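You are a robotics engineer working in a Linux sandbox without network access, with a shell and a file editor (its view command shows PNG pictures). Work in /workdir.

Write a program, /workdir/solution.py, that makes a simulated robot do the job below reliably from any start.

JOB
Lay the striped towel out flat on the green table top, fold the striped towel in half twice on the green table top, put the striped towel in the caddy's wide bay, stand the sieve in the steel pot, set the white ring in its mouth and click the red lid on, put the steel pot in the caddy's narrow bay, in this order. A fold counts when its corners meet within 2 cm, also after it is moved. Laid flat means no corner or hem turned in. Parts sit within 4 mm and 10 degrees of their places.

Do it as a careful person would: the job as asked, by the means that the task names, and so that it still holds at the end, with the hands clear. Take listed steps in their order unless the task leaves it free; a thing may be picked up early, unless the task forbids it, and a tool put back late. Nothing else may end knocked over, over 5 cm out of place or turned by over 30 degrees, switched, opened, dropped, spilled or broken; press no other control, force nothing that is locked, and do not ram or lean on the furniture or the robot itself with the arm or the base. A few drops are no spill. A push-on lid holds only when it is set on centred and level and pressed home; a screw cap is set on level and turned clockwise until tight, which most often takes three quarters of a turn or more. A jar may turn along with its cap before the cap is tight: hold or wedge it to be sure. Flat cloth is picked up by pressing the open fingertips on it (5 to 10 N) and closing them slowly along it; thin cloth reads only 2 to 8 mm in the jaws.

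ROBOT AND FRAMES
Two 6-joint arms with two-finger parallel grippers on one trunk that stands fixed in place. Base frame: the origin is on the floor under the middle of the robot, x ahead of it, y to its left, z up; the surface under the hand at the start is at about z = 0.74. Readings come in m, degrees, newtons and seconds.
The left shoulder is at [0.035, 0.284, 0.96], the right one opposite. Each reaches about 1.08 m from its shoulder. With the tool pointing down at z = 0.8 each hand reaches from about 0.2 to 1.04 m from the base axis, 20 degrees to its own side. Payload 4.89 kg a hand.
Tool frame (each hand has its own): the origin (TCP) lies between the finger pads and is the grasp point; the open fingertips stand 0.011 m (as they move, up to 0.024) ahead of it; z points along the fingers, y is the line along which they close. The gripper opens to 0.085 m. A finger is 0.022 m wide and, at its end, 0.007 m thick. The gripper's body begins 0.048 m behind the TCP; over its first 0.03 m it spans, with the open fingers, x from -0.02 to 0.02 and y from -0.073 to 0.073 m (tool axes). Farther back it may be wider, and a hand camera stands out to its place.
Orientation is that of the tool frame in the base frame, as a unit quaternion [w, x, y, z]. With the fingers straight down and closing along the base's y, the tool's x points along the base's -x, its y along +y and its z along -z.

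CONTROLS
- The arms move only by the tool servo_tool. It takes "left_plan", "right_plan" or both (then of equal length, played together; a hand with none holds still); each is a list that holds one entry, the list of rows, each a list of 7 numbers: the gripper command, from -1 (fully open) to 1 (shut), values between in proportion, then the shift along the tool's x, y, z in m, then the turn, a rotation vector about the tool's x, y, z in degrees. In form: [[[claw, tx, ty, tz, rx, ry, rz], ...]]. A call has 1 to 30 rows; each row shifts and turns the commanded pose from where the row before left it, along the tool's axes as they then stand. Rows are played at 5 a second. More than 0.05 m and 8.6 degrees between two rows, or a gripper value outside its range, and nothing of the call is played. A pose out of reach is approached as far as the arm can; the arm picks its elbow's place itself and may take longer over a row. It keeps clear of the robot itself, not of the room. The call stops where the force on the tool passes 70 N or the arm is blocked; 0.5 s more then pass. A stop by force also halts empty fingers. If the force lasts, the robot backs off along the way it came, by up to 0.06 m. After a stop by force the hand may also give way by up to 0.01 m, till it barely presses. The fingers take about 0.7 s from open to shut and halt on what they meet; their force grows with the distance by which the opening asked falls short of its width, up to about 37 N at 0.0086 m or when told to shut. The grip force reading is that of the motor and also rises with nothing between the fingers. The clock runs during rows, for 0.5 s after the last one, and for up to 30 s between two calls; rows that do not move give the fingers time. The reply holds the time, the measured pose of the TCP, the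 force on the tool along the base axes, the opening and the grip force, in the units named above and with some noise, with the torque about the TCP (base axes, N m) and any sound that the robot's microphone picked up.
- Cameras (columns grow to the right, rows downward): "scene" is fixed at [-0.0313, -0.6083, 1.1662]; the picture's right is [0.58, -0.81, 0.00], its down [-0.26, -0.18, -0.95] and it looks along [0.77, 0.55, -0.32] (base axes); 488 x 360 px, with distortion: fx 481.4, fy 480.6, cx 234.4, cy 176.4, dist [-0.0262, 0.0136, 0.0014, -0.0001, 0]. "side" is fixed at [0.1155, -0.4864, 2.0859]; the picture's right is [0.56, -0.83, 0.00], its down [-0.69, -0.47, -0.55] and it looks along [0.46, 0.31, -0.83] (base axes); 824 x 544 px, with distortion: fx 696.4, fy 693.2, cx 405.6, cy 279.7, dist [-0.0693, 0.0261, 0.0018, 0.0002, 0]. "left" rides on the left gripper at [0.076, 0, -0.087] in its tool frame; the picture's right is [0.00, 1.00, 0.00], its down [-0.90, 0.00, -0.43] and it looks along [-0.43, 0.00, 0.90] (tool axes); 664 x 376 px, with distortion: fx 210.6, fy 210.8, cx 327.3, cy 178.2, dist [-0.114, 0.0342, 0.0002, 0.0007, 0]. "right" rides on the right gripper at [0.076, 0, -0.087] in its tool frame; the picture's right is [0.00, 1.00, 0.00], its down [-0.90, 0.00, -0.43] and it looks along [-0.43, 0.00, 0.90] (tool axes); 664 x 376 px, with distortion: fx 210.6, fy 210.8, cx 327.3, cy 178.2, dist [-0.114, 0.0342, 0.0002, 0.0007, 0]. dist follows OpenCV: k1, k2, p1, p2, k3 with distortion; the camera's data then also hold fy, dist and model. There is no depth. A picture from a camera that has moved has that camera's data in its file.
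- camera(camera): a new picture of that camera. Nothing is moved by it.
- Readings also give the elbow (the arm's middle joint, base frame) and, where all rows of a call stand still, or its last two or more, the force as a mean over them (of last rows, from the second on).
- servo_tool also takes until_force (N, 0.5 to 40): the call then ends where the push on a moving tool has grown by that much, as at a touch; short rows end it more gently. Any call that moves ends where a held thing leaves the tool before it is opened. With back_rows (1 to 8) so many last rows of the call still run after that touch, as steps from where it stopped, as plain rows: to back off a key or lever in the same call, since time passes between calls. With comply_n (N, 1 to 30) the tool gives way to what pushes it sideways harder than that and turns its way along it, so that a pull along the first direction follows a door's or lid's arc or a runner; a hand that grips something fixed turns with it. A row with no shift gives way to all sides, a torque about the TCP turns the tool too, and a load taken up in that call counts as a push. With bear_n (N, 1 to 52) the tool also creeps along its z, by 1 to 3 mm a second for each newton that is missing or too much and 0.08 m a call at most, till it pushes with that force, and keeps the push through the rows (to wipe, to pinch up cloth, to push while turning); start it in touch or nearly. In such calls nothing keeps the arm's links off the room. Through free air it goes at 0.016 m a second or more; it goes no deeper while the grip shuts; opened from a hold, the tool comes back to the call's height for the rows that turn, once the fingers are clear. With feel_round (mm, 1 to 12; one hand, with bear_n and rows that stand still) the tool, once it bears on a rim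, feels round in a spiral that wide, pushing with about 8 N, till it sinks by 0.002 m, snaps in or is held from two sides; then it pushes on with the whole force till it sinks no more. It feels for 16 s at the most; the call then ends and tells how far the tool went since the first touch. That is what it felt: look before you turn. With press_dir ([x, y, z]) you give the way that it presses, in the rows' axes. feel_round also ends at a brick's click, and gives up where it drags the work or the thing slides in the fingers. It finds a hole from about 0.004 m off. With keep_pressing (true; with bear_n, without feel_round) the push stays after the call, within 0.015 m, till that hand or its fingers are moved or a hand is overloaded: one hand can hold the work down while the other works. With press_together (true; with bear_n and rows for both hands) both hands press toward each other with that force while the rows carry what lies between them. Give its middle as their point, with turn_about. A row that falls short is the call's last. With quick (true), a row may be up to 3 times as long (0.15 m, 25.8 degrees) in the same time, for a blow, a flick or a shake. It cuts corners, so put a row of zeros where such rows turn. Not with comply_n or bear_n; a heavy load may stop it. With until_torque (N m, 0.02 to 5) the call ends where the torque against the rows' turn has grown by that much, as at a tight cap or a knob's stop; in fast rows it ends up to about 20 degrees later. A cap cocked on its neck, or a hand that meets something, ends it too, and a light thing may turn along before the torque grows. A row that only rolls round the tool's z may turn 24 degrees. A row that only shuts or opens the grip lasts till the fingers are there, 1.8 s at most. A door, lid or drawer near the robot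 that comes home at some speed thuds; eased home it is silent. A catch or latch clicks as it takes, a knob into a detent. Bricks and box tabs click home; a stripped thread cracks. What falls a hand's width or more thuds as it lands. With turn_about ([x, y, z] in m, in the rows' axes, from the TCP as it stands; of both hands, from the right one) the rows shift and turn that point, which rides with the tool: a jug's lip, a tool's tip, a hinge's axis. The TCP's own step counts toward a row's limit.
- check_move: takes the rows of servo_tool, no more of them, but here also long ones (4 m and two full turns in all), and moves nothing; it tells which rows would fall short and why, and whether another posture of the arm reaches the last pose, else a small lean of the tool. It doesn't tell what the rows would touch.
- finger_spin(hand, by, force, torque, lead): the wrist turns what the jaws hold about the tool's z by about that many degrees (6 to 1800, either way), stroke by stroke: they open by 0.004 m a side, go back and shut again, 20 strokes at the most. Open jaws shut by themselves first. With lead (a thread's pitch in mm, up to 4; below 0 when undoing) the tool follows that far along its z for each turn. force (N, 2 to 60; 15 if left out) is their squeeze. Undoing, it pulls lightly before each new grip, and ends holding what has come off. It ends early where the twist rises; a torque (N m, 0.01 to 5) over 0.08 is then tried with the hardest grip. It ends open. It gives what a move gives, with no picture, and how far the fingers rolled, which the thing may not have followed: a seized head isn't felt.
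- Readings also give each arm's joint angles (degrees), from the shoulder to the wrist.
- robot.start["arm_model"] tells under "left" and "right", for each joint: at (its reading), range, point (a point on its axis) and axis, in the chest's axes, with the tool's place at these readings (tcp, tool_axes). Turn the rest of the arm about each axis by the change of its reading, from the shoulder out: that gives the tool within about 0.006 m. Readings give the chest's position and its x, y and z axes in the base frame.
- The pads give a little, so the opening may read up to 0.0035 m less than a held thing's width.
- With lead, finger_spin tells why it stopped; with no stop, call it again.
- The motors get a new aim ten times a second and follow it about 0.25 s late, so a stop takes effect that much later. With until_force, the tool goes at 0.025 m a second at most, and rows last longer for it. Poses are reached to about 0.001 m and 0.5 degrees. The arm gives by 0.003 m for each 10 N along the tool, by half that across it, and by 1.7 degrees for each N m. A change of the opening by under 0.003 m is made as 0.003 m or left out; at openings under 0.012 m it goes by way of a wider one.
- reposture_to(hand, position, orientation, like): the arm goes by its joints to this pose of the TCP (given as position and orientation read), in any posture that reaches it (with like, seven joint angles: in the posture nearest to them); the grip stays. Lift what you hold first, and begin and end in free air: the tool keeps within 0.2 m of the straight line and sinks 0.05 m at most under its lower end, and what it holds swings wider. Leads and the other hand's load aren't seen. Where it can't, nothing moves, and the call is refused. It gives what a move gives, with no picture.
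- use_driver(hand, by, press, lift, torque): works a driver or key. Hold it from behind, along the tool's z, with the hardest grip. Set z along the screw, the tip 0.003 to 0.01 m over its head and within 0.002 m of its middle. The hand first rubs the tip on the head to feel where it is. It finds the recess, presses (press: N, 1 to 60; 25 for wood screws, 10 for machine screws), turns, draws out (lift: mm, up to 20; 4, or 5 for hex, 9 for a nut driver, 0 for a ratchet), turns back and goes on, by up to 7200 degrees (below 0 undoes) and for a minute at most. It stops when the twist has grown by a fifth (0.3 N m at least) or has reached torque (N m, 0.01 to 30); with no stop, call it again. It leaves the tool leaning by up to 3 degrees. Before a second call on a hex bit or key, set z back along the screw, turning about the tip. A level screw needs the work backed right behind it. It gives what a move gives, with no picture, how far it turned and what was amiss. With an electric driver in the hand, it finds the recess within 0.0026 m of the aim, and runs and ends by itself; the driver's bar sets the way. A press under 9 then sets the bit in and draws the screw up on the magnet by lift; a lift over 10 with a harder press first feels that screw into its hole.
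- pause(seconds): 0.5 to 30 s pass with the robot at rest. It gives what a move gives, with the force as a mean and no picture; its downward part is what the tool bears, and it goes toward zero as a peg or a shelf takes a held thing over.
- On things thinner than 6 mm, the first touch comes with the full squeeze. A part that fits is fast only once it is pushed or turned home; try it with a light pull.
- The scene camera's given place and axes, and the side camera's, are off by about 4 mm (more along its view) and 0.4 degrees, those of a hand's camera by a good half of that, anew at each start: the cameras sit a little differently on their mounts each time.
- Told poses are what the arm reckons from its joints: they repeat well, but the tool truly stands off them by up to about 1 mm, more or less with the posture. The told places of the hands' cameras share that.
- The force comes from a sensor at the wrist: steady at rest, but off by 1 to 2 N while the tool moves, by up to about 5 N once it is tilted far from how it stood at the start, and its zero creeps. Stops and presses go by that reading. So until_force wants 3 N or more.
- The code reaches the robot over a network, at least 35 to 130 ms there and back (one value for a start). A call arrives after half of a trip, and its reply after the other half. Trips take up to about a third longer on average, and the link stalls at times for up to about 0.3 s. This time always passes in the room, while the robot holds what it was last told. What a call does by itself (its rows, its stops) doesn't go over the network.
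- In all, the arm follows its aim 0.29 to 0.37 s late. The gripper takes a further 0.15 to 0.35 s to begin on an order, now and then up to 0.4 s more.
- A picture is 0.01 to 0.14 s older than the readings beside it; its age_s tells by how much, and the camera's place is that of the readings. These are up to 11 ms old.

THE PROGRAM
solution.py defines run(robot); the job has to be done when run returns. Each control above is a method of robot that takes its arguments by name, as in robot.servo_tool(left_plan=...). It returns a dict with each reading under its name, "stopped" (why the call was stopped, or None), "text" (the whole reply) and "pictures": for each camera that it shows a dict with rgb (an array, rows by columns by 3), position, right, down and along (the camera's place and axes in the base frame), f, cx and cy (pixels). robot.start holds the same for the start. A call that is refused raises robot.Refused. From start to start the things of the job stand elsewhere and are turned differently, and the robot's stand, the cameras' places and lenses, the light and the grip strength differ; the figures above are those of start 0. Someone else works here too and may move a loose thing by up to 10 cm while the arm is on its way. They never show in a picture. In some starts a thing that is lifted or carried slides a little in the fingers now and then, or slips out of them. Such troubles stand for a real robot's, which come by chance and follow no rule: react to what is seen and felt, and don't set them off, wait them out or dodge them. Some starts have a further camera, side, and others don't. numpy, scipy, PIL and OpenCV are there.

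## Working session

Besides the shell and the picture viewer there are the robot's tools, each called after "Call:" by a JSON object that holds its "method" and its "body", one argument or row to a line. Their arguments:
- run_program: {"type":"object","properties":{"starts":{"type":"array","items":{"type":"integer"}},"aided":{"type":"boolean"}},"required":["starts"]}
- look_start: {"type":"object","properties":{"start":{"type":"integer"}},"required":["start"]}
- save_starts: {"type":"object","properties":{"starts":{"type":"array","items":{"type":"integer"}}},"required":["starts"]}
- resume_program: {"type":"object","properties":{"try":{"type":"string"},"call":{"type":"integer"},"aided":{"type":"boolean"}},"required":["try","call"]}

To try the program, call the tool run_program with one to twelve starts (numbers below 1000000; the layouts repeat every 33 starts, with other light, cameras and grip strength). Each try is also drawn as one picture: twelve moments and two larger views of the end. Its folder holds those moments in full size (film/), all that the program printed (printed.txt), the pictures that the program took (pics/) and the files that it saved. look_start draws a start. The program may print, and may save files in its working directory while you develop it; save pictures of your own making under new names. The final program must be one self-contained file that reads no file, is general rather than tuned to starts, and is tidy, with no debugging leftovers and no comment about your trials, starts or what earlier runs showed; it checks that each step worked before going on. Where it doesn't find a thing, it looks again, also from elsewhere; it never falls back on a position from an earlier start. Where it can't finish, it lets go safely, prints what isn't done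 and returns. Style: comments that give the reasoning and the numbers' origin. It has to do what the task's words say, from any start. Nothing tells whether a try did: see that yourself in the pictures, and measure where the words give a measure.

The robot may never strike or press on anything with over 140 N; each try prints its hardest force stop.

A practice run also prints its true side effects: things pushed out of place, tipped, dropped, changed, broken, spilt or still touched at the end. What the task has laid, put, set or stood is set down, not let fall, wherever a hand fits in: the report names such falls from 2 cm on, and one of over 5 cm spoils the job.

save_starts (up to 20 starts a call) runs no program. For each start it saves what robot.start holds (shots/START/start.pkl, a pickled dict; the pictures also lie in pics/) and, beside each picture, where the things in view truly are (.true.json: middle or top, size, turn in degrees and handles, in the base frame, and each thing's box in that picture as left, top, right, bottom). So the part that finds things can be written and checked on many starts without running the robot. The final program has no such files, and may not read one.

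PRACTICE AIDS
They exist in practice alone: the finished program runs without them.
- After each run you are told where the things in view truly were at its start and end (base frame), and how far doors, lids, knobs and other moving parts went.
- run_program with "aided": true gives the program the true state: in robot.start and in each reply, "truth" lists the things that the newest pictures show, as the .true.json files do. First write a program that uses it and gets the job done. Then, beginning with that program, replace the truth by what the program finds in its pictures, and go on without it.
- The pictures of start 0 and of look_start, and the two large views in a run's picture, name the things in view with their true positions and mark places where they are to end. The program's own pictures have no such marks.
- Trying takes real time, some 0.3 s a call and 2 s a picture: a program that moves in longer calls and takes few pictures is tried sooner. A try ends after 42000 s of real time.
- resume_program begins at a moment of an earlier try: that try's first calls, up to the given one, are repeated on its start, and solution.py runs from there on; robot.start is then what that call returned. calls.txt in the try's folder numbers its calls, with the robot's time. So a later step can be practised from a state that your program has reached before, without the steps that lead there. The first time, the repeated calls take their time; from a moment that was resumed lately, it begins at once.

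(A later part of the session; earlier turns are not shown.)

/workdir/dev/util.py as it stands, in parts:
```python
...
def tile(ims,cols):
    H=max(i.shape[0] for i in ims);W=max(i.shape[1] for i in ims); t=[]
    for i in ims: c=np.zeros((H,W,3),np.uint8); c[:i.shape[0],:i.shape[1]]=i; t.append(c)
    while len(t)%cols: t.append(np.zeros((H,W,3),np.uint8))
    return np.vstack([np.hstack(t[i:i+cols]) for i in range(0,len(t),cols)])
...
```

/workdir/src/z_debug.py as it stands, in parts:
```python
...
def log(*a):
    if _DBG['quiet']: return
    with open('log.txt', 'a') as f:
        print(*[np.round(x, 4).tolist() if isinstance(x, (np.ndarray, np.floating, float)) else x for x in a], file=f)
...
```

```bash
cd /workdir; cat src/c_see.py
```

```text
# ----------------------------------------------------------------------------------------------
# Seeing the table: a hand camera's picture is redrawn as a map of a level plane.
# ----------------------------------------------------------------------------------------------

# Where the open gripper stands in its own camera's picture (left half; the right is its mirror).
OWN_FINGER = np.array([(0, 376), (0, 362), (122, 262), (172, 246), (226, 198), (263, 198),
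                       (263, 252), (246, 292), (262, 303), (332, 303), (332, 376)])


def disc(radius_px):
    size = 2 * int(round(radius_px)) + 1
    return cv2.getStructuringElement(cv2.MORPH_ELLIPSE, (size, size))


def grow(mask, radius_px):
    return cv2.dilate(mask.astype(np.uint8), disc(radius_px)) > 0


def shrink(mask, radius_px):
    return cv2.erode(mask.astype(np.uint8), disc(radius_px)) > 0


def blobs(mask, least_px):
    count, labels, stats, _ = cv2.connectedComponentsWithStats(mask.astype(np.uint8))
    return [labels == i for i in range(1, count) if stats[i, cv2.CC_STAT_AREA] >= least_px]


def outline(mask):
    """The (row, column) pixels round the mask's largest blob."""
    contours, _ = cv2.findContours(mask.astype(np.uint8), cv2.RETR_EXTERNAL, cv2.CHAIN_APPROX_NONE)
    return max(contours, key=cv2.contourArea)[:, 0, ::-1]


def filled(mask):
    out = np.zeros(mask.shape, np.uint8)
    contours, _ = cv2.findContours(mask.astype(np.uint8), cv2.RETR_EXTERNAL, cv2.CHAIN_APPROX_NONE)
    cv2.drawContours(out, contours, -1, 1, -1)
    return out > 0


class Map:
    """A picture redrawn on the plane at height z; rows run along x, columns along y.

    Colours are judged by logarithms of channel ratios, taken relative to the table's own colour,
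    which drops out brightness, shadows and the camera's colour cast.
    """

    def __init__(self, picture, z=TABLE_Z + 0.002, box=(0.5, 1.26, -0.56, 0.86), cell=0.002, jaws_open=True):
        self.origin, self.cell = np.array([box[0], box[2]]), cell
        self.eye = np.asarray(picture["position"], float)
        xs, ys = np.arange(box[0], box[1], cell), np.arange(box[2], box[3], cell)
        self.xy = np.stack(np.meshgrid(xs, ys, indexing="ij"), -1)
        points = np.dstack([self.xy, np.full(self.xy.shape[:2], z)])
        uv = np.nan_to_num(project(picture, points), nan=-9).astype(np.float32)
        rgb = picture["rgb"]
        free = np.ones(rgb.shape[:2], np.uint8)
        mirror = np.array([rgb.shape[1] - 9, 0]) + OWN_FINGER * [-1, 1]
        for side in (OWN_FINGER, mirror) if jaws_open else ():
            cv2.fillPoly(free, [side.astype(np.int32)], 0)
        self.seen = shrink(cv2.remap(free, uv, None, cv2.INTER_NEAREST), 1)
        self.rgb = cv2.remap(rgb, uv, None, cv2.INTER_LINEAR)
        green, warm, light = self.tones(self.rgb)
        g, w, li = self.tones(rgb)
        top = (g > 0.1) & (w < 0.25) & (li > np.log(50)) & (free > 0)
        if top.sum() < 500:
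            top = free > 0
        self.green = green / max(np.median(g[top]), 0.1)    # 1 on the table, 0 on grey and blue
        self.warm = warm - np.median(w[top])                # red over blue
        self.light = light - np.median(li[top])
        self.table = self.seen & (self.green > 0.5) & (np.abs(self.warm) < 0.27)
        self.brass = (self.green > 0.55) & (self.warm > 0.27)
        self.red = (self.green < -1.2) & (self.warm > 0.7)

    @staticmethod
    def tones(rgb):
        r, g, b = np.moveaxis(np.log(cv2.GaussianBlur(rgb.astype(np.float32), (0, 0), 0.6) + 4), -1, 0)
        return g - (r + b) / 2, r - b, (r + g + b) / 3

    def px(self, metres):
        return metres / self.cell

    def place(self, pixels):
        return self.origin + np.asarray(pixels) * self.cell

    def sample(self, layer, xy):
        """The layer's values at places (any shape, last axis x and y)."""
        i = np.rint((np.asarray(xy) - self.origin) / self.cell).astype(int)
        return layer[np.clip(i[..., 0], 0, layer.shape[0] - 1), np.clip(i[..., 1], 0, layer.shape[1] - 1)]

    def cloth(self):
        """What is white or blue, or a stain on white; specks and lines under 4 mm are left out."""
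        # Stains are as warm as wood or yellow cloth, but under 4 cm across.
        others = blobs(self.seen & (self.warm > 0.36), 0.0015 / self.cell ** 2)
        cloth = ((self.green < 0.5) | (self.light > 0.4) | (self.warm < -0.33)) & self.seen & (self.light > -0.75)
        if others:
            cloth &= ~grow(np.any(others, 0), self.px(0.002))
        return grow(shrink(cloth, self.px(0.002)), self.px(0.002)) & cloth

    def front_edge(self, y):
        """The x of the table's front edge near y. The camera has to be over the table: from in front,
        the edge's face and the shelf below it would be taken for the top."""
        top = self.top() & self.table & (np.abs(self.xy[..., 1] - y) < 0.2)
        return float(np.percentile(self.xy[top.argmax(0), 0, 0][top.any(0)], 30)) - self.cell / 2

    def top(self):
        """The table top with all that stands on it: the hull of the large green patches."""
        patches = blobs(shrink(self.table, self.px(0.006)), 0.01 / self.cell ** 2)
        out = np.zeros(self.table.shape, np.uint8)
        if patches:
            points = np.argwhere(grow(np.any(patches, 0), self.px(0.006)))[:, ::-1]
            cv2.fillConvexPoly(out, cv2.convexHull(points.astype(np.int32)), 1)
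        return out > 0


# ----------------------------------------------------------------------------------------------
# Seeing the towel
# ----------------------------------------------------------------------------------------------

# Measured on the flat towel: its size, and the band that holds the two blue stripes, as distances
# from a short hem.
TOWEL_LONG, TOWEL_SHORT = 0.40, 0.27
STRIPES = (0.025, 0.053)


def patch(us, vs):
    return np.array([(u, v) for u in us for v in vs]) / 1000


class Corner:
    """A corner of the towel, with the directions in which its short and its long hem leave it."""

    def __init__(self, xy, short, long, score):
        self.xy, self.short, self.long, self.score = xy, short, long, score
        self.inward = unit(short + long)


class Towel:
    """The towel's silhouette in a map: the blob of cloth that has most blue."""

    def __init__(self, view):
        self.view = view
        top = view.top()
        cloth = view.cloth() & top
        self.blue = cloth & (view.warm < -0.25) & (view.green < 0.6)
        # In a heap the stripes may all be hidden; then the largest bright blob is taken.
        bright = cloth & (view.light > 0.25)
        worth = [((b & self.blue).sum() + 0.02 * (b & bright).sum(), b) for b in blobs(cloth, 0.004 / view.cell ** 2)]
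        merit, best = max(worth, key=lambda w: w[0], default=(0, None))
        self.found = merit * view.cell ** 2 > 1e-4
        if not self.found:
            return
        self.mask = filled(best)
        self.blue &= self.mask
        self.white = self.mask & ~self.blue
        self.bare = view.seen & ~self.mask
        self.rim = view.place(outline(self.mask))
        self.area = self.mask.sum() * view.cell ** 2
        self.centre = view.xy[self.mask].mean(0)
        self.whole = not (grow(self.mask, 4) & ~view.seen).any()
        self.obstacles = shrink(top & view.seen & ~view.table & ~grow(self.mask, view.px(0.008)), 1)

    def share(self, layer, origin, u, v, points):
        """The share of a patch (in the axes u and v from origin) that lies on the layer."""
        return float(self.view.sample(layer, origin + points[:, :1] * u + points[:, 1:] * v).mean())

    def corners(self):
        """Corners on the silhouette, best first.

        A corner shows a white hem, then the stripes running out at the long hem, and table along
        both hems. That pattern is tried at every convex place of the rim, in every direction and
        mirrored; the product of the parts' shares is the score.
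        """
        inner = np.arange(5, 30, 6)
        parts = [(self.white, patch(inner, (5, 10, 15, 20)), 1.0),
                 (self.blue, patch(inner, (28, 31, 46, 49)), 0.85),
                 (self.white, patch(inner, (59, 65)), 1.0),
                 (self.bare, patch(np.arange(-2, 32, 6), (-5, -10)), 1.0),
                 (self.bare, patch((-5, -10), np.arange(0, 54, 7)), 1.0)]
        ring = np.array([heading(a) for a in range(0, 360, 20)]) * 0.012
        convex = self.view.sample(self.mask, self.rim[:, None] + ring).mean(1) < 0.42
        spots = self.rim[convex]
        angles = np.arange(0, 360, 6)
        u = np.array([heading(a) for a in angles] * 2)
        v = np.array([heading(a + side) for side in (90, -90) for a in angles])
        score = np.ones((len(spots), len(u)))
        for layer, points, full in parts:
            offsets = points[None, :, :1] * u[:, None] + points[None, :, 1:] * v[:, None]
            score *= np.minimum(1, self.view.sample(layer, spots[:, None, None] + offsets).mean(-1) / full)
        out = []
        while score.size and score.max() > 0.3:
            i = score.max(1).argmax()
            near = np.linalg.norm(spots - spots[i], axis=1) < 0.03
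            best = score[i].max()
            # Neighbouring places and directions that fit about as well are averaged.
            same = (u @ u[score[i].argmax()] > 0.9) & (v @ v[score[i].argmax()] > 0.9)
            weight = np.maximum(score - 0.85 * best, 0) * near[:, None] * same
            short = unit(weight.sum(0) @ u)
            out.append(Corner(weight.sum(1) @ spots / weight.sum(), short, unit(weight.sum(0) @ v), best))
            score[near] = 0
        return out

    def tip(self, xy):
        """A place on the rim as a makeshift corner that points away from the cloth round it."""
        near = self.view.xy[self.mask & (np.linalg.norm(self.view.xy - xy, axis=-1) < 0.04)]
        inward = bearing(near.mean(0) - xy)
        return Corner(np.asarray(xy, float), heading(inward - 45), heading(inward + 45), 0.0)

    def tips(self):
        """The silhouette's outermost places, farthest from its middle first."""
        places = [self.rim[(self.rim @ heading(a)).argmax()] for a in range(0, 360, 45)]
        return [self.tip(p) for p in sorted(places, key=lambda p: -dist(p, self.centre))]

    def stripe_run(self, corner):
        """How much of the two stripes runs on unbroken from a corner; 1 is the whole short hem."""
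        _, labels = cv2.connectedComponents(self.blue.astype(np.uint8), connectivity=4)
        points = patch((10, 20, 30), np.arange(22, 58, 2))
        own = np.unique(self.view.sample(labels, corner.xy + points[:, :1] * corner.short + points[:, 1:] * corner.long))
        run = (self.view.xy[np.isin(labels, own[own > 0])] - corner.xy) @ corner.short
        counts = np.histogram(run, np.arange(0.01, TOWEL_SHORT - 0.02, 0.01))[0]
        return float(np.minimum(1, counts / max(1, 0.85 * np.median(counts[:8]))).mean())

    def long_hems(self, corners):
        """Pairs (left, right) of corners with a straight long hem between them, best first.

        The far end need not look like a corner: it is enough that the silhouette comes to a point
        there. Of two flaps, the one whose stripes are whole lies on top and lifts off freely.
        """
        out = []
        for c in corners:
            if c.score < 0.45:
                continue
            reach = (self.rim - c.xy) @ c.long
            reach[np.abs((self.rim - c.xy) @ c.short) > 0.065] = 0
            ends = [e for e in corners if abs(dist(e.xy, c.xy) - TOWEL_LONG) < 0.025 and e.score > 0.45
                    and unit(e.xy - c.xy) @ c.long > 0.98 and e.long @ c.long < -0.9]
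            end = ends[0] if ends else self.tip(self.rim[reach.argmax()])
            along = unit(end.xy - c.xy)
            inward = across(along) * np.sign(across(along) @ c.short)
            covered = self.share(self.mask, c.xy, along, inward, patch(np.arange(30, 350, 10), (18,)))
            striped = self.share(self.blue, end.xy, -along, inward, patch(np.arange(15, 70, 3), (0, 6, 12, 18)))
            log('   cand', c.xy, round(c.score, 2), dist(end.xy, c.xy), covered, striped, self.stripe_run(c))  #DBG
            # An end that shows stripes may be curled in further than one that doesn't.
            if not (-0.06 if striped > 0.07 else -0.03) < dist(end.xy, c.xy) - TOWEL_LONG < 0.04 or covered < 0.9:
                continue
            end = Corner(end.xy, inward, -along, end.score)
            merit = 0.2 * c.score + end.score + 6 * self.stripe_run(c) + 0.2 * (striped > 0.07)
            # The hem that trailed behind in the last lay is the near one, and the likelier to be clean.
            merit += 0.4 * (inward[0] > 0.9) - 30 * max(0, TOWEL_LONG + 0.005 - dist(end.xy, c.xy)) * (end.score > 0)
            if abs(along[1]) > 0.3:
                out.append((merit, sorted((c, end), key=lambda k: -k.xy[1])))
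        return [pair for _, pair in sorted(out, key=lambda o: -o[0])]

    def frame(self):
        """The corners of the four-sided figure fitted to the rim: near right, near left, far left,
        far right. Lines are fitted to the middle of each side, as the corners are blurred."""
        box = cv2.boxPoints(cv2.minAreaRect((self.rim * 1000).astype(np.float32))).astype(float) / 1000
        box = box[np.argsort([bearing(p - box.mean(0)) % 360 for p in box])][[2, 1, 0, 3]]
        lines = []
        for a, b in zip(box, np.roll(box, -1, 0)):
            u = unit(b - a)
            along, off = (self.rim - a) @ u / dist(a, b), np.abs((self.rim - a) @ across(u))
            side = self.rim[(along > 0.05) & (along < 0.95) & (off < 0.025)]
            if len(side) < 5:
                return box
            ux, uy, x, y = cv2.fitLine((side * 1000).astype(np.float32), cv2.DIST_L1, 0, 0.01, 0.01).ravel()
            if abs(u @ [ux, uy]) < 0.8:
                return box
            lines.append((across([ux, uy]), across([ux, uy]) @ [x, y] / 1000))
        return np.array([np.linalg.solve([m[0], n[0]], [m[1], n[1]]) for m, n in zip(lines[-1:] + lines, lines)], float)

    def misfit(self):
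        """How far the rim falls short of the fitted figure, anywhere along it."""
        frame = self.frame()
        sides = np.concatenate([np.linspace(a, b, 30) for a, b in zip(frame, np.roll(frame, -1, 0))])
        return np.linalg.norm(sides[:, None] - self.rim, axis=-1).min(1).max()

    def shaped(self, layers):
        """Whether the silhouette is that of the flat towel (1 layer) or of a neat fold (2 or 4).
        A hem that misses its mate by 2 cm makes the folded side 1 cm longer."""
        frame = self.frame()
        sides = np.sort(np.linalg.norm(frame - np.roll(frame, -1, 0), axis=1))
        # Blur adds some 4 mm all round, and the towel stays a little stretched where it is laid.
        wanted = 1.03 * np.repeat([TOWEL_SHORT / min(layers, 2), TOWEL_LONG / max(layers / 2, 1)], 2)
        over = {1: (0.012, 0.012), 2: (0.008, 0.015), 4: (0.011, 0.011)}[layers]
        log('shape?', layers, sides.astype(float), self.misfit(), self.recess())  #DBG
        fits = (sides > wanted - 0.014).all() and (sides < wanted + np.repeat(over, 2)).all()
        return fits and self.misfit() < (0.009 if layers == 1 else 0.013) and (layers < 4 or self.recess() < 0.016)

    def open_end(self):
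        """The direction in which the twice folded towel has its hems: that of its stripes."""
        a, b, c, d = self.frame()
        length = unit(max((b + c - a - d, c + d - a - b), key=np.linalg.norm))
        return length if ((self.view.xy[self.blue] - self.centre) @ length).sum() > 0 else -length

    def recess(self):
        """How far the top layer of the twice folded towel ends short of those under it, at either side."""
        axes = np.array([self.open_end(), across(self.open_end())]).T
        cloth, blue = [(self.view.xy[layer] - self.centre) @ axes for layer in (self.mask, self.blue)]
        gaps = []
        for side in (-0.045, 0.045):
            ends = [points[np.abs(points[:, 1] - side) < 0.015, 0] for points in (cloth, blue)]
            if not all(map(len, ends)):
                return np.inf
            gaps.append(np.percentile(ends[0], 99.5) - np.percentile(ends[1], 98) - STRIPES[0])
        return max(gaps)


def mount_error(picture, p, axes):
    """How far a hand camera sits off its told place, as (right, down), from a picture of the shut jaws.
    It is some 2 mm, and a fold would double that. The slit between the grey pads gives the one
    direction, and the edge where they end, 13.5 mm behind the TCP, the other."""
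    pads_end = p + axes @ [0.011, 0, -0.0135]
    u, v = project(picture, pads_end)
    grey = cv2.GaussianBlur(picture["rgb"].mean(2).astype(np.float32), (0, 0), 0.7)

    def mean(columns, rows):
        return cv2.remap(grey, *np.float32(np.meshgrid(columns, rows)), cv2.INTER_LINEAR).mean()

    steps, rows = np.arange(-14, 14, 0.25), v - np.arange(14, 27)
    slit = max(u + steps, key=lambda c: min(mean(c - 5, rows), mean(c + 5, rows)) - mean([c - 0.7, c + 0.7], rows))
    columns = slit + np.array([-8, -6, -4, 4, 6, 8])
    end = max(v + steps, key=lambda r: mean(columns, r - 1) - mean(columns, r + 1))
    return np.array([u - slit, v - end]) * ((pads_end - picture["position"]) @ picture["along"]) / picture["f"]


def corner_near(picture, guess, pointing, z, front):
    """From a close picture: the corner of the cloth near `guess` that points along `pointing`, or None."""
    box = (guess[0] - 0.08, guess[0] + 0.08, guess[1] - 0.08, guess[1] + 0.08)
    view = Map(picture, z, box, cell=0.001, jaws_open=False)
    # The steel things are as grey as the cloth, so only the patch that lies behind the corner counts.
    behind = np.linalg.norm(view.xy - guess + 0.025 * unit(pointing), axis=-1) < 0.02
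    cloth = max(blobs(view.cloth() & (view.xy[..., 0] > front), 0.0005 / view.cell ** 2), key=lambda b: (b & behind).sum(), default=None)
    if cloth is None:
        return None
    cloth &= np.linalg.norm(view.xy - guess, axis=-1) < 0.045
    if not cloth.any():
        return None
    points = view.xy[cloth]
    reach = points @ unit(pointing)
    # Blur rounds the corner off by about 2 mm.
    corner = points[reach > reach.max() - 0.0015].mean(0) + 0.002 * unit(pointing)
    # Round a true corner about a quarter is cloth, and most of the rest is bare table.
    ring = corner + 0.012 * np.array([heading(a) for a in range(0, 360, 10)])
    bare = view.sample(view.table, ring) | (ring[:, 0] < front + 0.002)
    dbg_corner(view, cloth, guess, corner, bare.mean())  #DBG
    return corner if bare.mean() > 0.4 and dist(corner, guess) < 0.04 else None


def edge_near(picture, front, y):
    """From a close picture taken over the table: the x of its front edge at y, or `front` if it is hidden."""
    view = Map(picture, TABLE_Z, (front - 0.015, front + 0.015, y - 0.01, y + 0.01), cell=0.0005, jaws_open=False)
    on_top = view.table.mean(1) > 0.5
    # The floor's colour bleeds 2 mm into the top's.
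    return front - 0.017 + view.cell * (~on_top).sum() if on_top[-6:].all() and not on_top[2:8].any() else front
```

```bash
cd /workdir; cat dev/story.py; cat dev/l.sh; bash dev/l.sh 026_start260 | awk '/^FLAT/{c++} c==1' | cut -c1-220 | head -120
```

```text
# story.py RUN [starts]: one compact line of events per start
import sys,glob,re,ast,numpy as np
run=sys.argv[1]
for d in sorted(glob.glob(f'runs/{run}_start*'),key=lambda d:int(d.split('start')[-1])):
    s=d.split('start')[-1]
    if sys.argv[2:] and s not in sys.argv[2:]: continue
    out=[];t=0;dd=None;shape=None;n=0
    for l in open(d+'/log.txt'):
        w=l.split()
        if not w: continue
        m=re.match(r'\[(\d+)\] t=([\d.]+)',l)
        if m:
            t=float(m[2]);n=m[1]
            if 'left the tool' in l: out.append('slip')
            if 'out of reach' in l: out.append('REACH')
            if re.search('blocked|70 N|force on the tool',l): out.append('BLOCK')
        if l.startswith('{') and 'redo' in l: out.append('(redo)')
        m=re.search(r'd01,23,03,12,02,13 (\[.*\])',l)
        if m: dd=ast.literal_eval(m[1])
        if w[0]=='hang': out.append('H')
        if w[0]=='hem': out.append('f' if w[1]=='faces' else 'p')
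        if w[0]=='fetch': out.append('FETCH')
        if w[0]=='edge': out.append('e')
        if w[0]=='FLAT': out.append(f'\n     FLAT[{n}]@{t:.0f}')
        if w[0]=='FOLD1': out.append(f'F1[{n}]{dd[:2] if dd else ""}')
        if w[0]=='TURNED': out.append('T')
        if w[0] in('FOLD2','TURNED2','STOWED'): out.append(f'{w[0]}[{n}]({max(dd) if dd else ""})'+(w[1] if w[0]=='STOWED' else ''))
        if w[0] in('DONE','TROUBLE'): out.append(l.strip()+f'@{t:.0f}')
    print(s,' '.join(out))
#!/bin/bash
grep -v "\] cam " runs/$1/log.txt | sed 's/ e=\[[^]]*\]//g; s/; the commanded.*//; s/ stops so far.*//; s/the force on the tool changed by as much as was asked/FORCE/; s/{.quick.: [A-Za-z]*}//' | cut -c1-${2:-200}
FLAT
[51] t=111.0 +2.4 7 rows  | l [0.6755, 0.339, 0.8138] F=[0.3, -0.9, -0.1] w=0.0 | r [0.6679, -0.0312, 0.8145] F=[0.3, 0.2, 0.4] w=0.0
   TRUE [[0.903, -0.053, 0.744], [0.632, -0.055, 0.741], [0.637, 0.362, 0.741], [0.898, 0.341, 0.767]] open 0.99 top 0.767 d01,23,03,12,02,13 [271, 263, 395, 417, 493, 478]
   TRUE [[0.903, -0.053, 0.744], [0.632, -0.055, 0.741], [0.637, 0.362, 0.741], [0.898, 0.341, 0.767]] open 0.99 top 0.767 d01,23,03,12,02,13 [271, 263, 395, 417, 493, 478]
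   corner [0.636, 0.3641] vs guess [5.0, -1.0] vs true [-1.0, 2.0] bare 0.7222
   corner [0.6313, -0.0562] vs guess [9.0, -2.0] vs true [-1.0, -1.0] bare 0.75
[54] t=113.0 +2.0 4 rows  | l [0.6805, 0.3382, 0.7677] F=[0.1, -0.1, -0.1] w=0.0 | r [0.6769, -0.0333, 0.7682] F=[0.1, 0.0, 0.7] w=0.0
[55] t=115.1 +2.1 7 rows {'bear_n': 5} | l [0.6317, 0.3391, 0.7655] F=[1.2, -0.1, 3.5] w=0.0 | r [0.6317, -0.0322, 0.7648] F=[1.1, 0.1, 4.5] w=0.0
[56] t=116.3 +1.2 2 rows  | l [0.6304, 0.3386, 0.8226] F=[-0.1, -0.1, -0.7] w=0.0 | r [0.6313, -0.0328, 0.8226] F=[-0.5, 0.0, -0.3] w=0.0
edge [np.float64(0.6045), np.float64(0.6050000000000001)] [[0.5995, 0.3461], [0.6, -0.0383]] 0.0
   lean left 60
   lean right 90
[57] t=118.6 +2.3 7 rows  | l [0.5695, 0.3464, 0.7519] F=[-0.4, -2.1, 2.1] w=0.0604 | r [0.5528, -0.0384, 0.7468] F=[-5.7, 1.8, 1.0] w=0.0604
[58] t=121.0 +2.4 8 rows  | l [0.5975, 0.3465, 0.775] F=[-0.8, -2.6, 1.2] w=0.0604 | r [0.581, -0.0384, 0.7705] F=[-5.4, 2.0, 0.7] w=0.0604
   TRUE [[0.86, -0.054, 0.744], [0.599, -0.053, 0.742], [0.598, 0.362, 0.746], [0.849, 0.347, 0.767]] open 0.96 top 0.767 d01,23,03,12,02,13 [261, 252, 402, 415, 492, 472]
   TRUE [[0.86, -0.054, 0.744], [0.599, -0.053, 0.742], [0.599, 0.362, 0.746], [0.849, 0.347, 0.767]] open 0.96 top 0.767 d01,23,03,12,02,13 [261, 251, 402, 415, 491, 472]
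[61] t=125.1 +4.1 9 rows  | l [0.578, 0.346, 0.753] F=[1.1, -2.8, 7.5] w=0.0096 | r [0.5755, -0.0383, 0.7409] F=[-5.7, 1.6, 1.1] w=0.0016
   TRUE [[0.859, -0.051, 0.743], [0.586, -0.048, 0.741], [0.59, 0.355, 0.741], [0.837, 0.35, 0.767]] open 0.96 top 0.767 d01,23,03,12,02,13 [273, 248, 402, 403, 487, 471]
   TRUE [[0.859, -0.051, 0.743], [0.586, -0.048, 0.741], [0.59, 0.355, 0.741], [0.837, 0.35, 0.767]] open 0.96 top 0.767 d01,23,03,12,02,13 [273, 248, 402, 403, 487, 471]
[64] t=126.4 +1.3 pause | l [0.578, 0.346, 0.753] F=[1.2, -2.6, 7.4] w=0.0096 | r [0.5755, -0.0383, 0.7409] F=[-5.7, 1.7, 1.2] w=0.0016
[65] t=131.2 +4.8 12 rows  | l [0.5449, 0.3456, 0.8379] F=[0.0, -1.4, -0.2] w=0.06 | r [0.5461, -0.0384, 0.8393] F=[-1.4, 1.4, -0.7] w=0.06
[66] t=133.3 +2.1 6 rows  | l [0.8165, 0.3386, 0.8151] F=[0.2, -0.2, -0.2] w=0.0 | r [0.8178, -0.0313, 0.8149] F=[-0.2, 0.1, 0.2] w=0.0
[67] t=134.9 +1.6 4 rows  | l [0.8166, 0.3392, 0.7683] F=[0.1, -0.3, 0.0] w=0.0 | r [0.8178, -0.0313, 0.7682] F=[0.2, 0.6, 0.6] w=0.0
[68] t=137.1 +2.2 7 rows {'bear_n': 5} | l [0.8617, 0.3388, 0.7652] F=[-1.8, -0.4, 5.9] w=0.0 | r [0.8632, -0.0314, 0.765] F=[-1.4, 0.5, 4.9] w=0.0
[69] t=138.5 +1.4 3 rows  | l [0.8614, 0.3388, 0.8225] F=[-0.4, -0.2, -0.4] w=0.0 | r [0.8632, -0.0315, 0.8218] F=[-0.3, 0.5, -0.4] w=0.0
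[70] t=141.6 +3.1 7 rows  | l [0.7399, 0.1531, 1.019] F=[-0.2, -0.5, -0.2] w=0.0852 | r [0.6201, -0.2497, 1.019] F=[-0.2, 0.5, 0.1] w=0.0852
   TRUE [[0.905, -0.049, 0.743], [0.631, -0.058, 0.741], [0.621, 0.358, 0.741], [0.891, 0.356, 0.758]] open 1.0 top 0.758 d01,23,03,12,02,13 [274, 271, 406, 416, 496, 489]
[72] t=144.0 +2.4 2 rows  | l [0.7574, 0.1521, 1.049] F=[0.2, -0.2, -0.8] w=0.0852 | r [0.62, -0.2499, 1.0191] F=[0.1, 0.3, 0.3] w=0.0852
   TRUE [[0.905, -0.049, 0.743], [0.631, -0.058, 0.741], [0.621, 0.358, 0.741], [0.891, 0.356, 0.758]] open 1.0 top 0.758 d01,23,03,12,02,13 [274, 271, 406, 416, 496, 489]
shape? 1 [0.2743, 0.2768, 0.4086, 0.415] 0.0059 0.0011
[74] t=146.2 +2.2 6 rows  | l [0.6619, 0.3337, 0.8147] F=[0.0, -0.4, -0.3] w=0.0 | r [0.6667, -0.0311, 0.814] F=[-0.4, 0.1, 0.8] w=0.0
   TRUE [[0.905, -0.049, 0.743], [0.631, -0.058, 0.741], [0.621, 0.358, 0.741], [0.891, 0.356, 0.758]] open 1.0 top 0.758 d01,23,03,12,02,13 [274, 271, 406, 416, 496, 489]
   TRUE [[0.905, -0.049, 0.743], [0.631, -0.058, 0.741], [0.621, 0.358, 0.741], [0.891, 0.356, 0.758]] open 1.0 top 0.758 d01,23,03,12,02,13 [274, 271, 406, 416, 496, 489]
   corner [0.6197, 0.36] vs guess [4.0, 2.0] vs true [-1.0, 2.0] bare 0.7222
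   corner [0.6307, -0.0593] vs guess [8.0, -2.0] vs true [-0.0, -1.0] bare 0.75
[77] t=148.0 +1.8 4 rows  | l [0.6652, 0.3358, 0.7678] F=[-0.3, -0.4, 0.2] w=0.0 | r [0.6751, -0.0333, 0.7684] F=[0.1, 0.4, 0.7] w=0.0
[78] t=150.2 +2.2 7 rows {'bear_n': 5} | l [0.6314, 0.3355, 0.7654] F=[1.9, -0.9, 6.3] w=0.0 | r [0.6311, -0.0343, 0.7649] F=[1.6, 0.7, 4.1] w=0.0
[79] t=151.6 +1.4 3 rows  | l [0.63, 0.3349, 0.8225] F=[0.0, -0.1, -0.8] w=0.0 | r [0.63, -0.034, 0.8227] F=[0.3, 0.4, -0.3] w=0.0
edge [np.float64(0.6042500000000001), np.float64(0.6047500000000001)] [[0.5993, 0.342], [0.5998, -0.0413]] -0.0
   lean left 60
   lean right 88
[80] t=153.7 +2.1 6 rows  | l [0.5686, 0.3418, 0.752] F=[-0.2, -2.9, 1.7] w=0.0595 | r [0.5528, -0.0408, 0.7476] F=[-5.3, 2.2, 0.8] w=0.0595
[81] t=156.1 +2.4 8 rows  | l [0.5971, 0.3418, 0.7746] F=[-0.3, -2.6, 1.3] w=0.0595 | r [0.5814, -0.0411, 0.7718] F=[-5.3, 1.8, -0.3] w=0.0595
   TRUE [[0.862, -0.057, 0.742], [0.594, -0.056, 0.743], [0.596, 0.356, 0.745], [0.857, 0.352, 0.758]] open 0.97 top 0.758 d01,23,03,12,02,13 [268, 261, 409, 412, 491, 486]
   TRUE [[0.862, -0.057, 0.742], [0.591, -0.056, 0.743], [0.596, 0.356, 0.745], [0.857, 0.352, 0.758]] open 0.97 top 0.758 d01,23,03,12,02,13 [271, 261, 409, 412, 491, 487]
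[84] t=159.5 +3.4 9 rows  | l [0.5777, 0.3417, 0.7533] F=[1.2, -2.8, 7.4] w=0.01 | r [0.5751, -0.041, 0.7413] F=[-5.9, 2.0, 0.8] w=0.0016
   TRUE [[0.861, -0.055, 0.742], [0.586, -0.051, 0.741], [0.593, 0.352, 0.74], [0.846, 0.354, 0.757]] open 0.96 top 0.757 d01,23,03,12,02,13 [275, 254, 410, 403, 487, 482]
   TRUE [[0.861, -0.055, 0.742], [0.586, -0.051, 0.741], [0.593, 0.352, 0.74], [0.846, 0.354, 0.757]] open 0.96 top 0.757 d01,23,03,12,02,13 [275, 254, 410, 403, 487, 482]
[87] t=160.8 +1.3 pause | l [0.5777, 0.3416, 0.7533] F=[1.2, -2.7, 7.4] w=0.01 | r [0.5752, -0.0409, 0.7415] F=[-5.4, 1.9, 0.6] w=0.0016
[88] t=165.5 +4.7 12 rows  | l [0.5442, 0.3415, 0.8383] F=[-0.2, -1.4, -0.5] w=0.06 | r [0.5453, -0.0409, 0.8393] F=[-1.3, 1.2, -0.7] w=0.06
[89] t=167.5 +2.0 6 rows  | l [0.8146, 0.3339, 0.8147] F=[0.1, 0.3, 0.1] w=0.0 | r [0.8152, -0.0345, 0.8151] F=[0.2, 0.4, 0.1] w=0.0
[90] t=169.1 +1.6 4 rows  | l [0.8147, 0.3348, 0.7679] F=[0.3, -0.2, -0.1] w=0.0 | r [0.8151, -0.0345, 0.7687] F=[-0.1, 0.2, 0.3] w=0.0
[91] t=171.3 +2.2 7 rows {'bear_n': 5} | l [0.8596, 0.3344, 0.7656] F=[-1.7, 0.2, 5.3] w=0.0 | r [0.86, -0.0346, 0.765] F=[-1.7, 0.3, 5.2] w=0.0
[92] t=172.5 +1.2 2 rows  | l [0.8596, 0.3342, 0.8231] F=[-0.2, 0.0, -0.8] w=0.0 | r [0.8605, -0.0347, 0.8218] F=[0.0, 0.4, 0.0] w=0.0
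[93] t=174.8 +2.3 7 rows  | l [0.7392, 0.1533, 1.0189] F=[-0.1, -0.2, -0.4] w=0.0852 | r [0.6205, -0.2497, 1.0193] F=[-0.1, 0.3, 0.4] w=0.0852
   TRUE [[0.906, -0.053, 0.742], [0.632, -0.062, 0.741], [0.621, 0.354, 0.741], [0.891, 0.353, 0.757]] open 0.99 top 0.757 d01,23,03,12,02,13 [274, 270, 407, 416, 497, 489]
[95] t=176.2 +1.4 2 rows  | l [0.7576, 0.1479, 1.0485] F=[0.2, -0.1, -1.0] w=0.0852 | r [0.6203, -0.2496, 1.0192] F=[0.2, 0.2, 0.3] w=0.0852
   TRUE [[0.906, -0.053, 0.742], [0.632, -0.062, 0.741], [0.621, 0.354, 0.741], [0.891, 0.353, 0.757]] open 0.99 top 0.757 d01,23,03,12,02,13 [274, 270, 407, 416, 497, 489]
shape? 1 [0.2757, 0.2759, 0.4098, 0.4172] 0.0052 0.0011
[97] t=178.5 +2.3 6 rows  | l [0.6613, 0.332, 0.8142] F=[-0.3, -0.5, 0.0] w=0.0 | r [0.6688, -0.0348, 0.8147] F=[0.2, -0.3, 0.4] w=0.0
   TRUE [[0.906, -0.053, 0.742], [0.632, -0.062, 0.741], [0.621, 0.354, 0.741], [0.891, 0.353, 0.757]] open 0.99 top 0.757 d01,23,03,12,02,13 [274, 270, 407, 416, 497, 489]
   TRUE [[0.906, -0.053, 0.742], [0.632, -0.062, 0.741], [0.621, 0.354, 0.741], [0.891, 0.353, 0.757]] open 0.99 top 0.757 d01,23,03,12,02,13 [274, 270, 407, 416, 497, 489]
   corner [0.6196, 0.3548] vs guess [3.0, -1.0] vs true [-1.0, 1.0] bare 0.7222
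   corner [0.6316, -0.0624] vs guess [8.0, -1.0] vs true [-0.0, -0.0] bare 0.75
[100] t=180.4 +1.9 4 rows  | l [0.6655, 0.3308, 0.7684] F=[0.0, 0.3, 0.3] w=0.0 | r [0.6765, -0.0366, 0.769] F=[0.1, 0.1, 1.0] w=0.0
[101] t=182.6 +2.2 7 rows {'bear_n': 5} | l [0.6308, 0.3301, 0.7654] F=[1.9, 0.1, 4.4] w=0.0 | r [0.632, -0.0365, 0.7651] F=[1.4, 0.5, 4.0] w=0.0
[102] t=183.8 +1.2 2 rows  | l [0.6295, 0.3302, 0.8229] F=[0.0, 0.2, -0.5] w=0.0 | r [0.6321, -0.0368, 0.823] F=[0.1, 0.2, 0.2] w=0.0
edge [np.float64(0.604), np.float64(0.6055)] [[0.599, 0.3369], [0.6005, -0.0445]] 0.0
   lean left 60
   lean right 88
[103] t=186.0 +2.2 6 rows  | l [0.5695, 0.3366, 0.7516] F=[0.1, -2.0, 1.6] w=0.06 | r [0.5543, -0.0445, 0.747] F=[-5.0, 1.5, 1.0] w=0.0604
[104] t=188.4 +2.4 8 rows  | l [0.5975, 0.3375, 0.7751] F=[-0.1, -2.1, 0.8] w=0.06 | r [0.5821, -0.0449, 0.7707] F=[-5.1, 1.4, 0.1] w=0.0604
   TRUE [[0.863, -0.06, 0.741], [0.591, -0.059, 0.742], [0.595, 0.353, 0.747], [0.857, 0.349, 0.758]] open 0.96 top 0.759 d01,23,03,12,02,13 [272, 262, 409, 412, 492, 487]
   TRUE [[0.863, -0.06, 0.741], [0.591, -0.059, 0.742], [0.595, 0.353, 0.747], [0.857, 0.349, 0.758]] open 0.96 top 0.759 d01,23,03,12,02,13 [272, 262, 409, 412, 492, 487]
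[107] t=191.8 +3.4 9 rows  | l [0.5778, 0.3367, 0.7534] F=[1.0, -2.5, 6.4] w=0.0103 | r [0.5763, -0.0448, 0.7413] F=[-4.9, 2.1, 1.7] w=0.0016
   TRUE [[0.863, -0.057, 0.741], [0.586, -0.055, 0.741], [0.594, 0.348, 0.739], [0.846, 0.352, 0.757]] open 0.95 top 0.757 d01,23,03,12,02,13 [277, 253, 410, 403, 486, 483]
   TRUE [[0.863, -0.057, 0.741], [0.586, -0.055, 0.741], [0.594, 0.348, 0.739], [0.846, 0.352, 0.757]] open 0.95 top 0.757 d01,23,03,12,02,13 [277, 253, 410, 403, 486, 483]
[110] t=193.1 +1.3 pause | l [0.5777, 0.3367, 0.7534] F=[1.1, -2.2, 6.3] w=0.0103 | r [0.5763, -0.0448, 0.7414] F=[-5.0, 2.2, 1.4] w=0.0016
[111] t=197.9 +4.8 12 rows  | l [0.5442, 0.3367, 0.8379] F=[0.0, -1.4, -0.1] w=0.0607 | r [0.5462, -0.0449, 0.8391] F=[-0.8, 1.2, -1.1] w=0.06
[112] t=200.1 +2.2 6 rows  | l [0.8147, 0.3296, 0.8149] F=[-0.2, -0.2, -0.3] w=0.0 | r [0.8168, -0.0381, 0.8145] F=[-0.1, 0.6, 0.2] w=0.0
[113] t=201.7 +1.6 4 rows  | l [0.8147, 0.3294, 0.7684] F=[0.0, -0.3, 0.0] w=0.0 | r [0.8171, -0.0381, 0.7683] F=[0.5, -0.5, 0.7] w=0.0
[114] t=203.9 +2.2 7 rows {'bear_n': 5} | l [0.86, 0.3301, 0.7654] F=[-1.2, -0.3, 5.5] w=0.0 | r [0.8612, -0.0376, 0.7648] F=[-1.5, 0.5, 6.2] w=0.0
[115] t=205.1 +1.2 2 rows  | l [0.8597, 0.3299, 0.8219] F=[0.3, 0.0, -0.5] w=0.0 | r [0.8615, -0.0384, 0.8217] F=[-0.1, 0.4, -0.2] w=0.0
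[116] t=208.2 +3.1 7 rows  | l [0.7397, 0.1506, 1.0189] F=[0.2, -0.3, -0.4] w=0.0848 | r [0.6202, -0.2502, 1.0193] F=[0.7, 0.3, 0.2] w=0.0852
   TRUE [[0.907, -0.055, 0.741], [0.632, -0.064, 0.741], [0.622, 0.351, 0.741], [0.891, 0.351, 0.758]] open 0.99 top 0.758 d01,23,03,12,02,13 [275, 270, 407, 415, 496, 489]
[118] t=209.6 +1.4 2 rows  | l [0.7576, 0.147, 1.0486] F=[0.1, -0.1, -1.0] w=0.0848 | r [0.621, -0.2499, 1.0195] F=[0.1, 0.5, 0.5] w=0.0852
   TRUE [[0.907, -0.055, 0.741], [0.632, -0.064, 0.741], [0.622, 0.351, 0.741], [0.891, 0.351, 0.758]] open 0.99 top 0.758 d01,23,03,12,02,13 [275, 270, 407, 415, 496, 489]
shape? 1 [0.2755, 0.2764, 0.4112, 0.4179] 0.0052 0.0027
FOLD1
shape? 2 [0.2755, 0.2764, 0.4112, 0.4179] 0.0052 0.0027
hang [0.6309, -0.062] 1.0
[120] t=212.6 +3.0 9 rows  | l [0.6453, -0.0443, 0.8302] F=[0.4, 0.1, -0.6] w=0.0444
[121] t=214.9 +2.3 3 rows  | l [0.6445, -0.0445, 0.7653] F=[0.2, -0.1, -0.3] w=0.0444
[122] t=218.1 +3.2 10 rows {'bear_n': 7} | l [0.6286, -0.0318, 0.7656] F=[1.8, -1.5, 7.2] w=0.0
[123] t=220.5 +2.4 5 rows  | l [0.6275, -0.0308, 0.8223] F=[0.2, -0.2, -0.7] w=0.04
[124] t=223.3 +2.8 10 rows  | l [0.7725, 0.1459, 1.0485] F=[-0.1, -0.8, -0.7] w=0.0852 | r [0.6211, -0.2498, 1.0195] F=[0.3, -0.2, 0.1] w=0.0852
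   TRUE [[0.881, -0.074, 0.741], [0.609, -0.062, 0.741], [0.619, 0.345, 0.741], [0.887, 0.337, 0.758]] open 0.99 top 0.758 d01,23,03,12,02,13 [272, 269, 411, 407, 494, 487]
shape? 1 [0.2752, 0.279, 0.4063, 0.4177] 0.0051 0.0012
```

```bash
cd /workdir; ls runs/026_start260/pics | sed -n 1,60p | tr '\n' ' '; cat dev/util.py; cat dev/pick3.py
```

```text
000_left.json 000_left.png 000_right.json 000_right.png 000_scene.json 000_scene.png 000_side.json 000_side.png 002_left.json 002_left.png 004_left.json 004_left.png 012_right.json 012_right.png 025_left.json 025_left.png 037_left.json 037_left.png 049_left.json 049_left.png 051_left.json 051_left.png 053_left.json 053_left.png 054_right.json 054_right.png 065_left.json 065_left.png 067_left.json 067_left.png 068_right.json 068_right.png 076_left.json 076_left.png 077_right.json 077_right.png 079_left.json 079_left.png 080_right.json 080_right.png 090_left.json 090_left.png 092_left.json 092_left.png 095_left.json 095_left.png 096_right.json 096_right.png 103_left.json 103_left.png 104_right.json 104_right.png 106_left.json 106_left.png 107_right.json 107_right.png 117_left.json 117_left.png 119_left.json 119_left.png import json,glob,pickle,cv2,numpy as np,os
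def load_src(*names):
    g={}
    for n in names: exec(compile(open('/workdir/src/'+n).read(),n,'exec'),g)
    return g
def loadpic(f):
    c=json.load(open(f[:-4]+'.json')); c={k:(np.array(v) if isinstance(v,list) else v) for k,v in c.items()}
    c['rgb']=cv2.imread(f)[:,:,::-1].copy(); return c
def tile(ims,cols):
    H=max(i.shape[0] for i in ims);W=max(i.shape[1] for i in ims); t=[]
    for i in ims: c=np.zeros((H,W,3),np.uint8); c[:i.shape[0],:i.shape[1]]=i; t.append(c)
    while len(t)%cols: t.append(np.zeros((H,W,3),np.uint8))
    return np.vstack([np.hstack(t[i:i+cols]) for i in range(0,len(t),cols)])
def edit(p,*pairs):
    s=open(p).read()
    for a,b in pairs:
        assert s.count(a)==1,(s.count(a),a)
        s=s.replace(a,b)
    open(p,'w').write(s)
import cv2,numpy as np,sys,glob,os,re
sys.path.insert(0,'dev'); from util import tile
# pick3.py RUN cols scale MARK offsets [start.occurrence ...] : pictures counted from every occurrence of the mark
run,cols,sc,mark,offs=sys.argv[1],int(sys.argv[2]),float(sys.argv[3]),sys.argv[4],[int(x) for x in sys.argv[5].split(',')]
crop=[int(x) for x in os.environ.get('CROP','110,270,230,430').split(',')]
ims=[]
for d in sorted(glob.glob(f'runs/{run}_start*'),key=lambda d:int(d.split('start')[-1])):
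    s=d.split('start')[-1]
    pics=sorted(glob.glob(f'{d}/pics/*.png'),key=lambda f:int(os.path.basename(f).split('_')[0])); pics=[p for p in pics if not os.path.basename(p).startswith('000')]
    k=0; att=-1
    for l in open(f'{d}/log.txt'):
        if l.startswith('FLAT'): att+=1
        if re.match(mark,l) and (not sys.argv[6:] or f'{s}.{att}' in sys.argv[6:] or s in sys.argv[6:]):
            for o in offs:
                if k+o>=len(pics): continue
                f=pics[k+o]; im=cv2.imread(f)
                im=im[crop[0]:crop[1],crop[2]:crop[3]] if im.shape[1]==664 else cv2.resize(im,(crop[3]-crop[2],crop[1]-crop[0]),interpolation=cv2.INTER_AREA)
                im=cv2.resize(im,None,fx=sc,fy=sc,interpolation=cv2.INTER_CUBIC); cv2.putText(im,f'{s}.{att} '+os.path.basename(f)[:-4],(4,14),0,0.45,(0,255,255),1); ims.append(im)
        if re.match(r'\[\d+\] cam (\w+)',l): k+=1
cv2.imwrite('dev/m.png',tile(ims,cols))
```

```bash
cd /workdir; python3 - <<'E'
import sys; sys.path.insert(0,'dev')
from util import *
ims=[cv2.resize(cv2.imread(f'runs/026_start260/pics/{n}.png')[60:300,180:480],None,fx=2,fy=2,interpolation=cv2.INTER_CUBIC) for n in ['067_left','076_left','079_left','095_left','103_left','106_left']]
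cv2.imwrite('dev/m.png',tile(ims,3))
E
for s in 232 233 245 250 254 255 256 258 259 260 261 263; do echo -n "$s: "; grep -A8 '^edge' runs/026_start$s/log.txt >/dev/null; python3 - <<E
import re
L=open('runs/026_start$s/log.txt').read().split('\n')
out=[]
for i,l in enumerate(L):
    if l.startswith('edge'):
        mv=[x for x in L[i+1:i+22] if re.match(r'\[\d+\] t=',x)][:3]
        lean=[x.split()[1][0]+x.split()[2] for x in L[i+1:i+3] if 'lean' in x]
        out.append(' '.join(lean)+':'+','.join(f"{float(w)*1000:.1f}/{f.split(',')[2].strip()}" for f,w in re.findall(r'F=\[([^]]*)\] w=([\d.]+)',mv[2])))
print(' | '.join(out))
E
done
```

```text
232: l60 r90:1.9/8.1,1.6/4.0 | l82:1.6/-2.3 | l80:1.9/-2.0 | l58 r90:2.9/-0.8,1.9/5.2 | l58 r90:2.9/-0.9,1.6/3.1 | l60 r90:1.9/6.7,1.6/2.4 | l82:2.4/-0.9 | r90:4.0/2.8 | r60:4.0/2.5 | r90:4.0/2.3
233: l60 r90:2.2/3.4,1.4/1.8 | l82:2.5/1.5 | r90:4.0/1.1 | r60:4.3/6.7 | r60:4.3/7.3
245: l60 r90:2.4/7.3,1.5/1.8 | l60 r90:1.5/1.1,1.5/-0.1 | l82:2.4/1.8 | r60:3.9/9.9 | r90:3.9/0.0 | r90:3.9/0.8
250: l68 r90:1.5/-1.6,1.5/1.4 | l68 r90:2.0/3.9,1.5/1.6 | l68 r90:2.0/-0.5,1.5/1.9 | l86:2.5/0.8 | r90:4.0/1.9 | r60:4.0/6.8 | r90:4.0/2.0
254: l60 r90:1.5/3.1,1.5/3.2 | l60 r90:1.5/0.1,1.5/2.6 | l84:2.5/1.2 | r60:4.0/4.4 | r90:4.0/0.9 | r60:4.0/6.0
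255: l62 r86:2.0/0.5,1.7/4.2 | l60 r88:2.0/0.3,1.7/4.2 | l82:2.6/0.6 | r90:4.3/2.4 | r60:5.0/8.3 | r90:4.3/2.6
256: l60 r88:2.0/6.0,2.0/-5.3 | l60 r88:2.9/14.4,2.0/-5.1 | l82:2.9/7.2 | r60:4.4/3.1 | r90:4.0/-4.8 | r90:4.4/-4.4
258: l60 r90:1.6/-1.9,1.6/2.8 | l60 r88:2.3/-1.5,1.6/0.5 | l82:2.3/-2.7 | r60:4.0/6.6 | r90:4.0/0.8 | r60:4.0/7.2
259: l60 r90:2.0/0.5,1.5/4.1 | l86:2.4/0.8 | r90:4.1/4.4 | r60:4.3/7.8 | r60:4.3/7.9
260: l60 r90:9.6/7.5,1.6/1.1 | l60 r88:10.0/7.4,1.6/0.8 | l60 r88:10.3/6.4,1.6/1.7 | l60 r88:4.0/5.7,1.9/0.4 | l82:2.4/4.3 | r90:4.0/1.3 | r60:4.3/4.2 | r60:4.3/5.1
261: l60 r88:2.0/2.5,1.7/1.4 | l82:2.4/-0.1 | r60:4.8/2.6 | r90:4.1/0.6 | r60:4.1/6.0
263: l62 r86:2.0/2.0,2.4/-2.2 | l60 r88:1.6/2.2,2.0/-3.4 | l86:2.7/3.5 | r60:4.4/5.4 | r90:4.4/-3.2 | r90:4.4/-3.3
```

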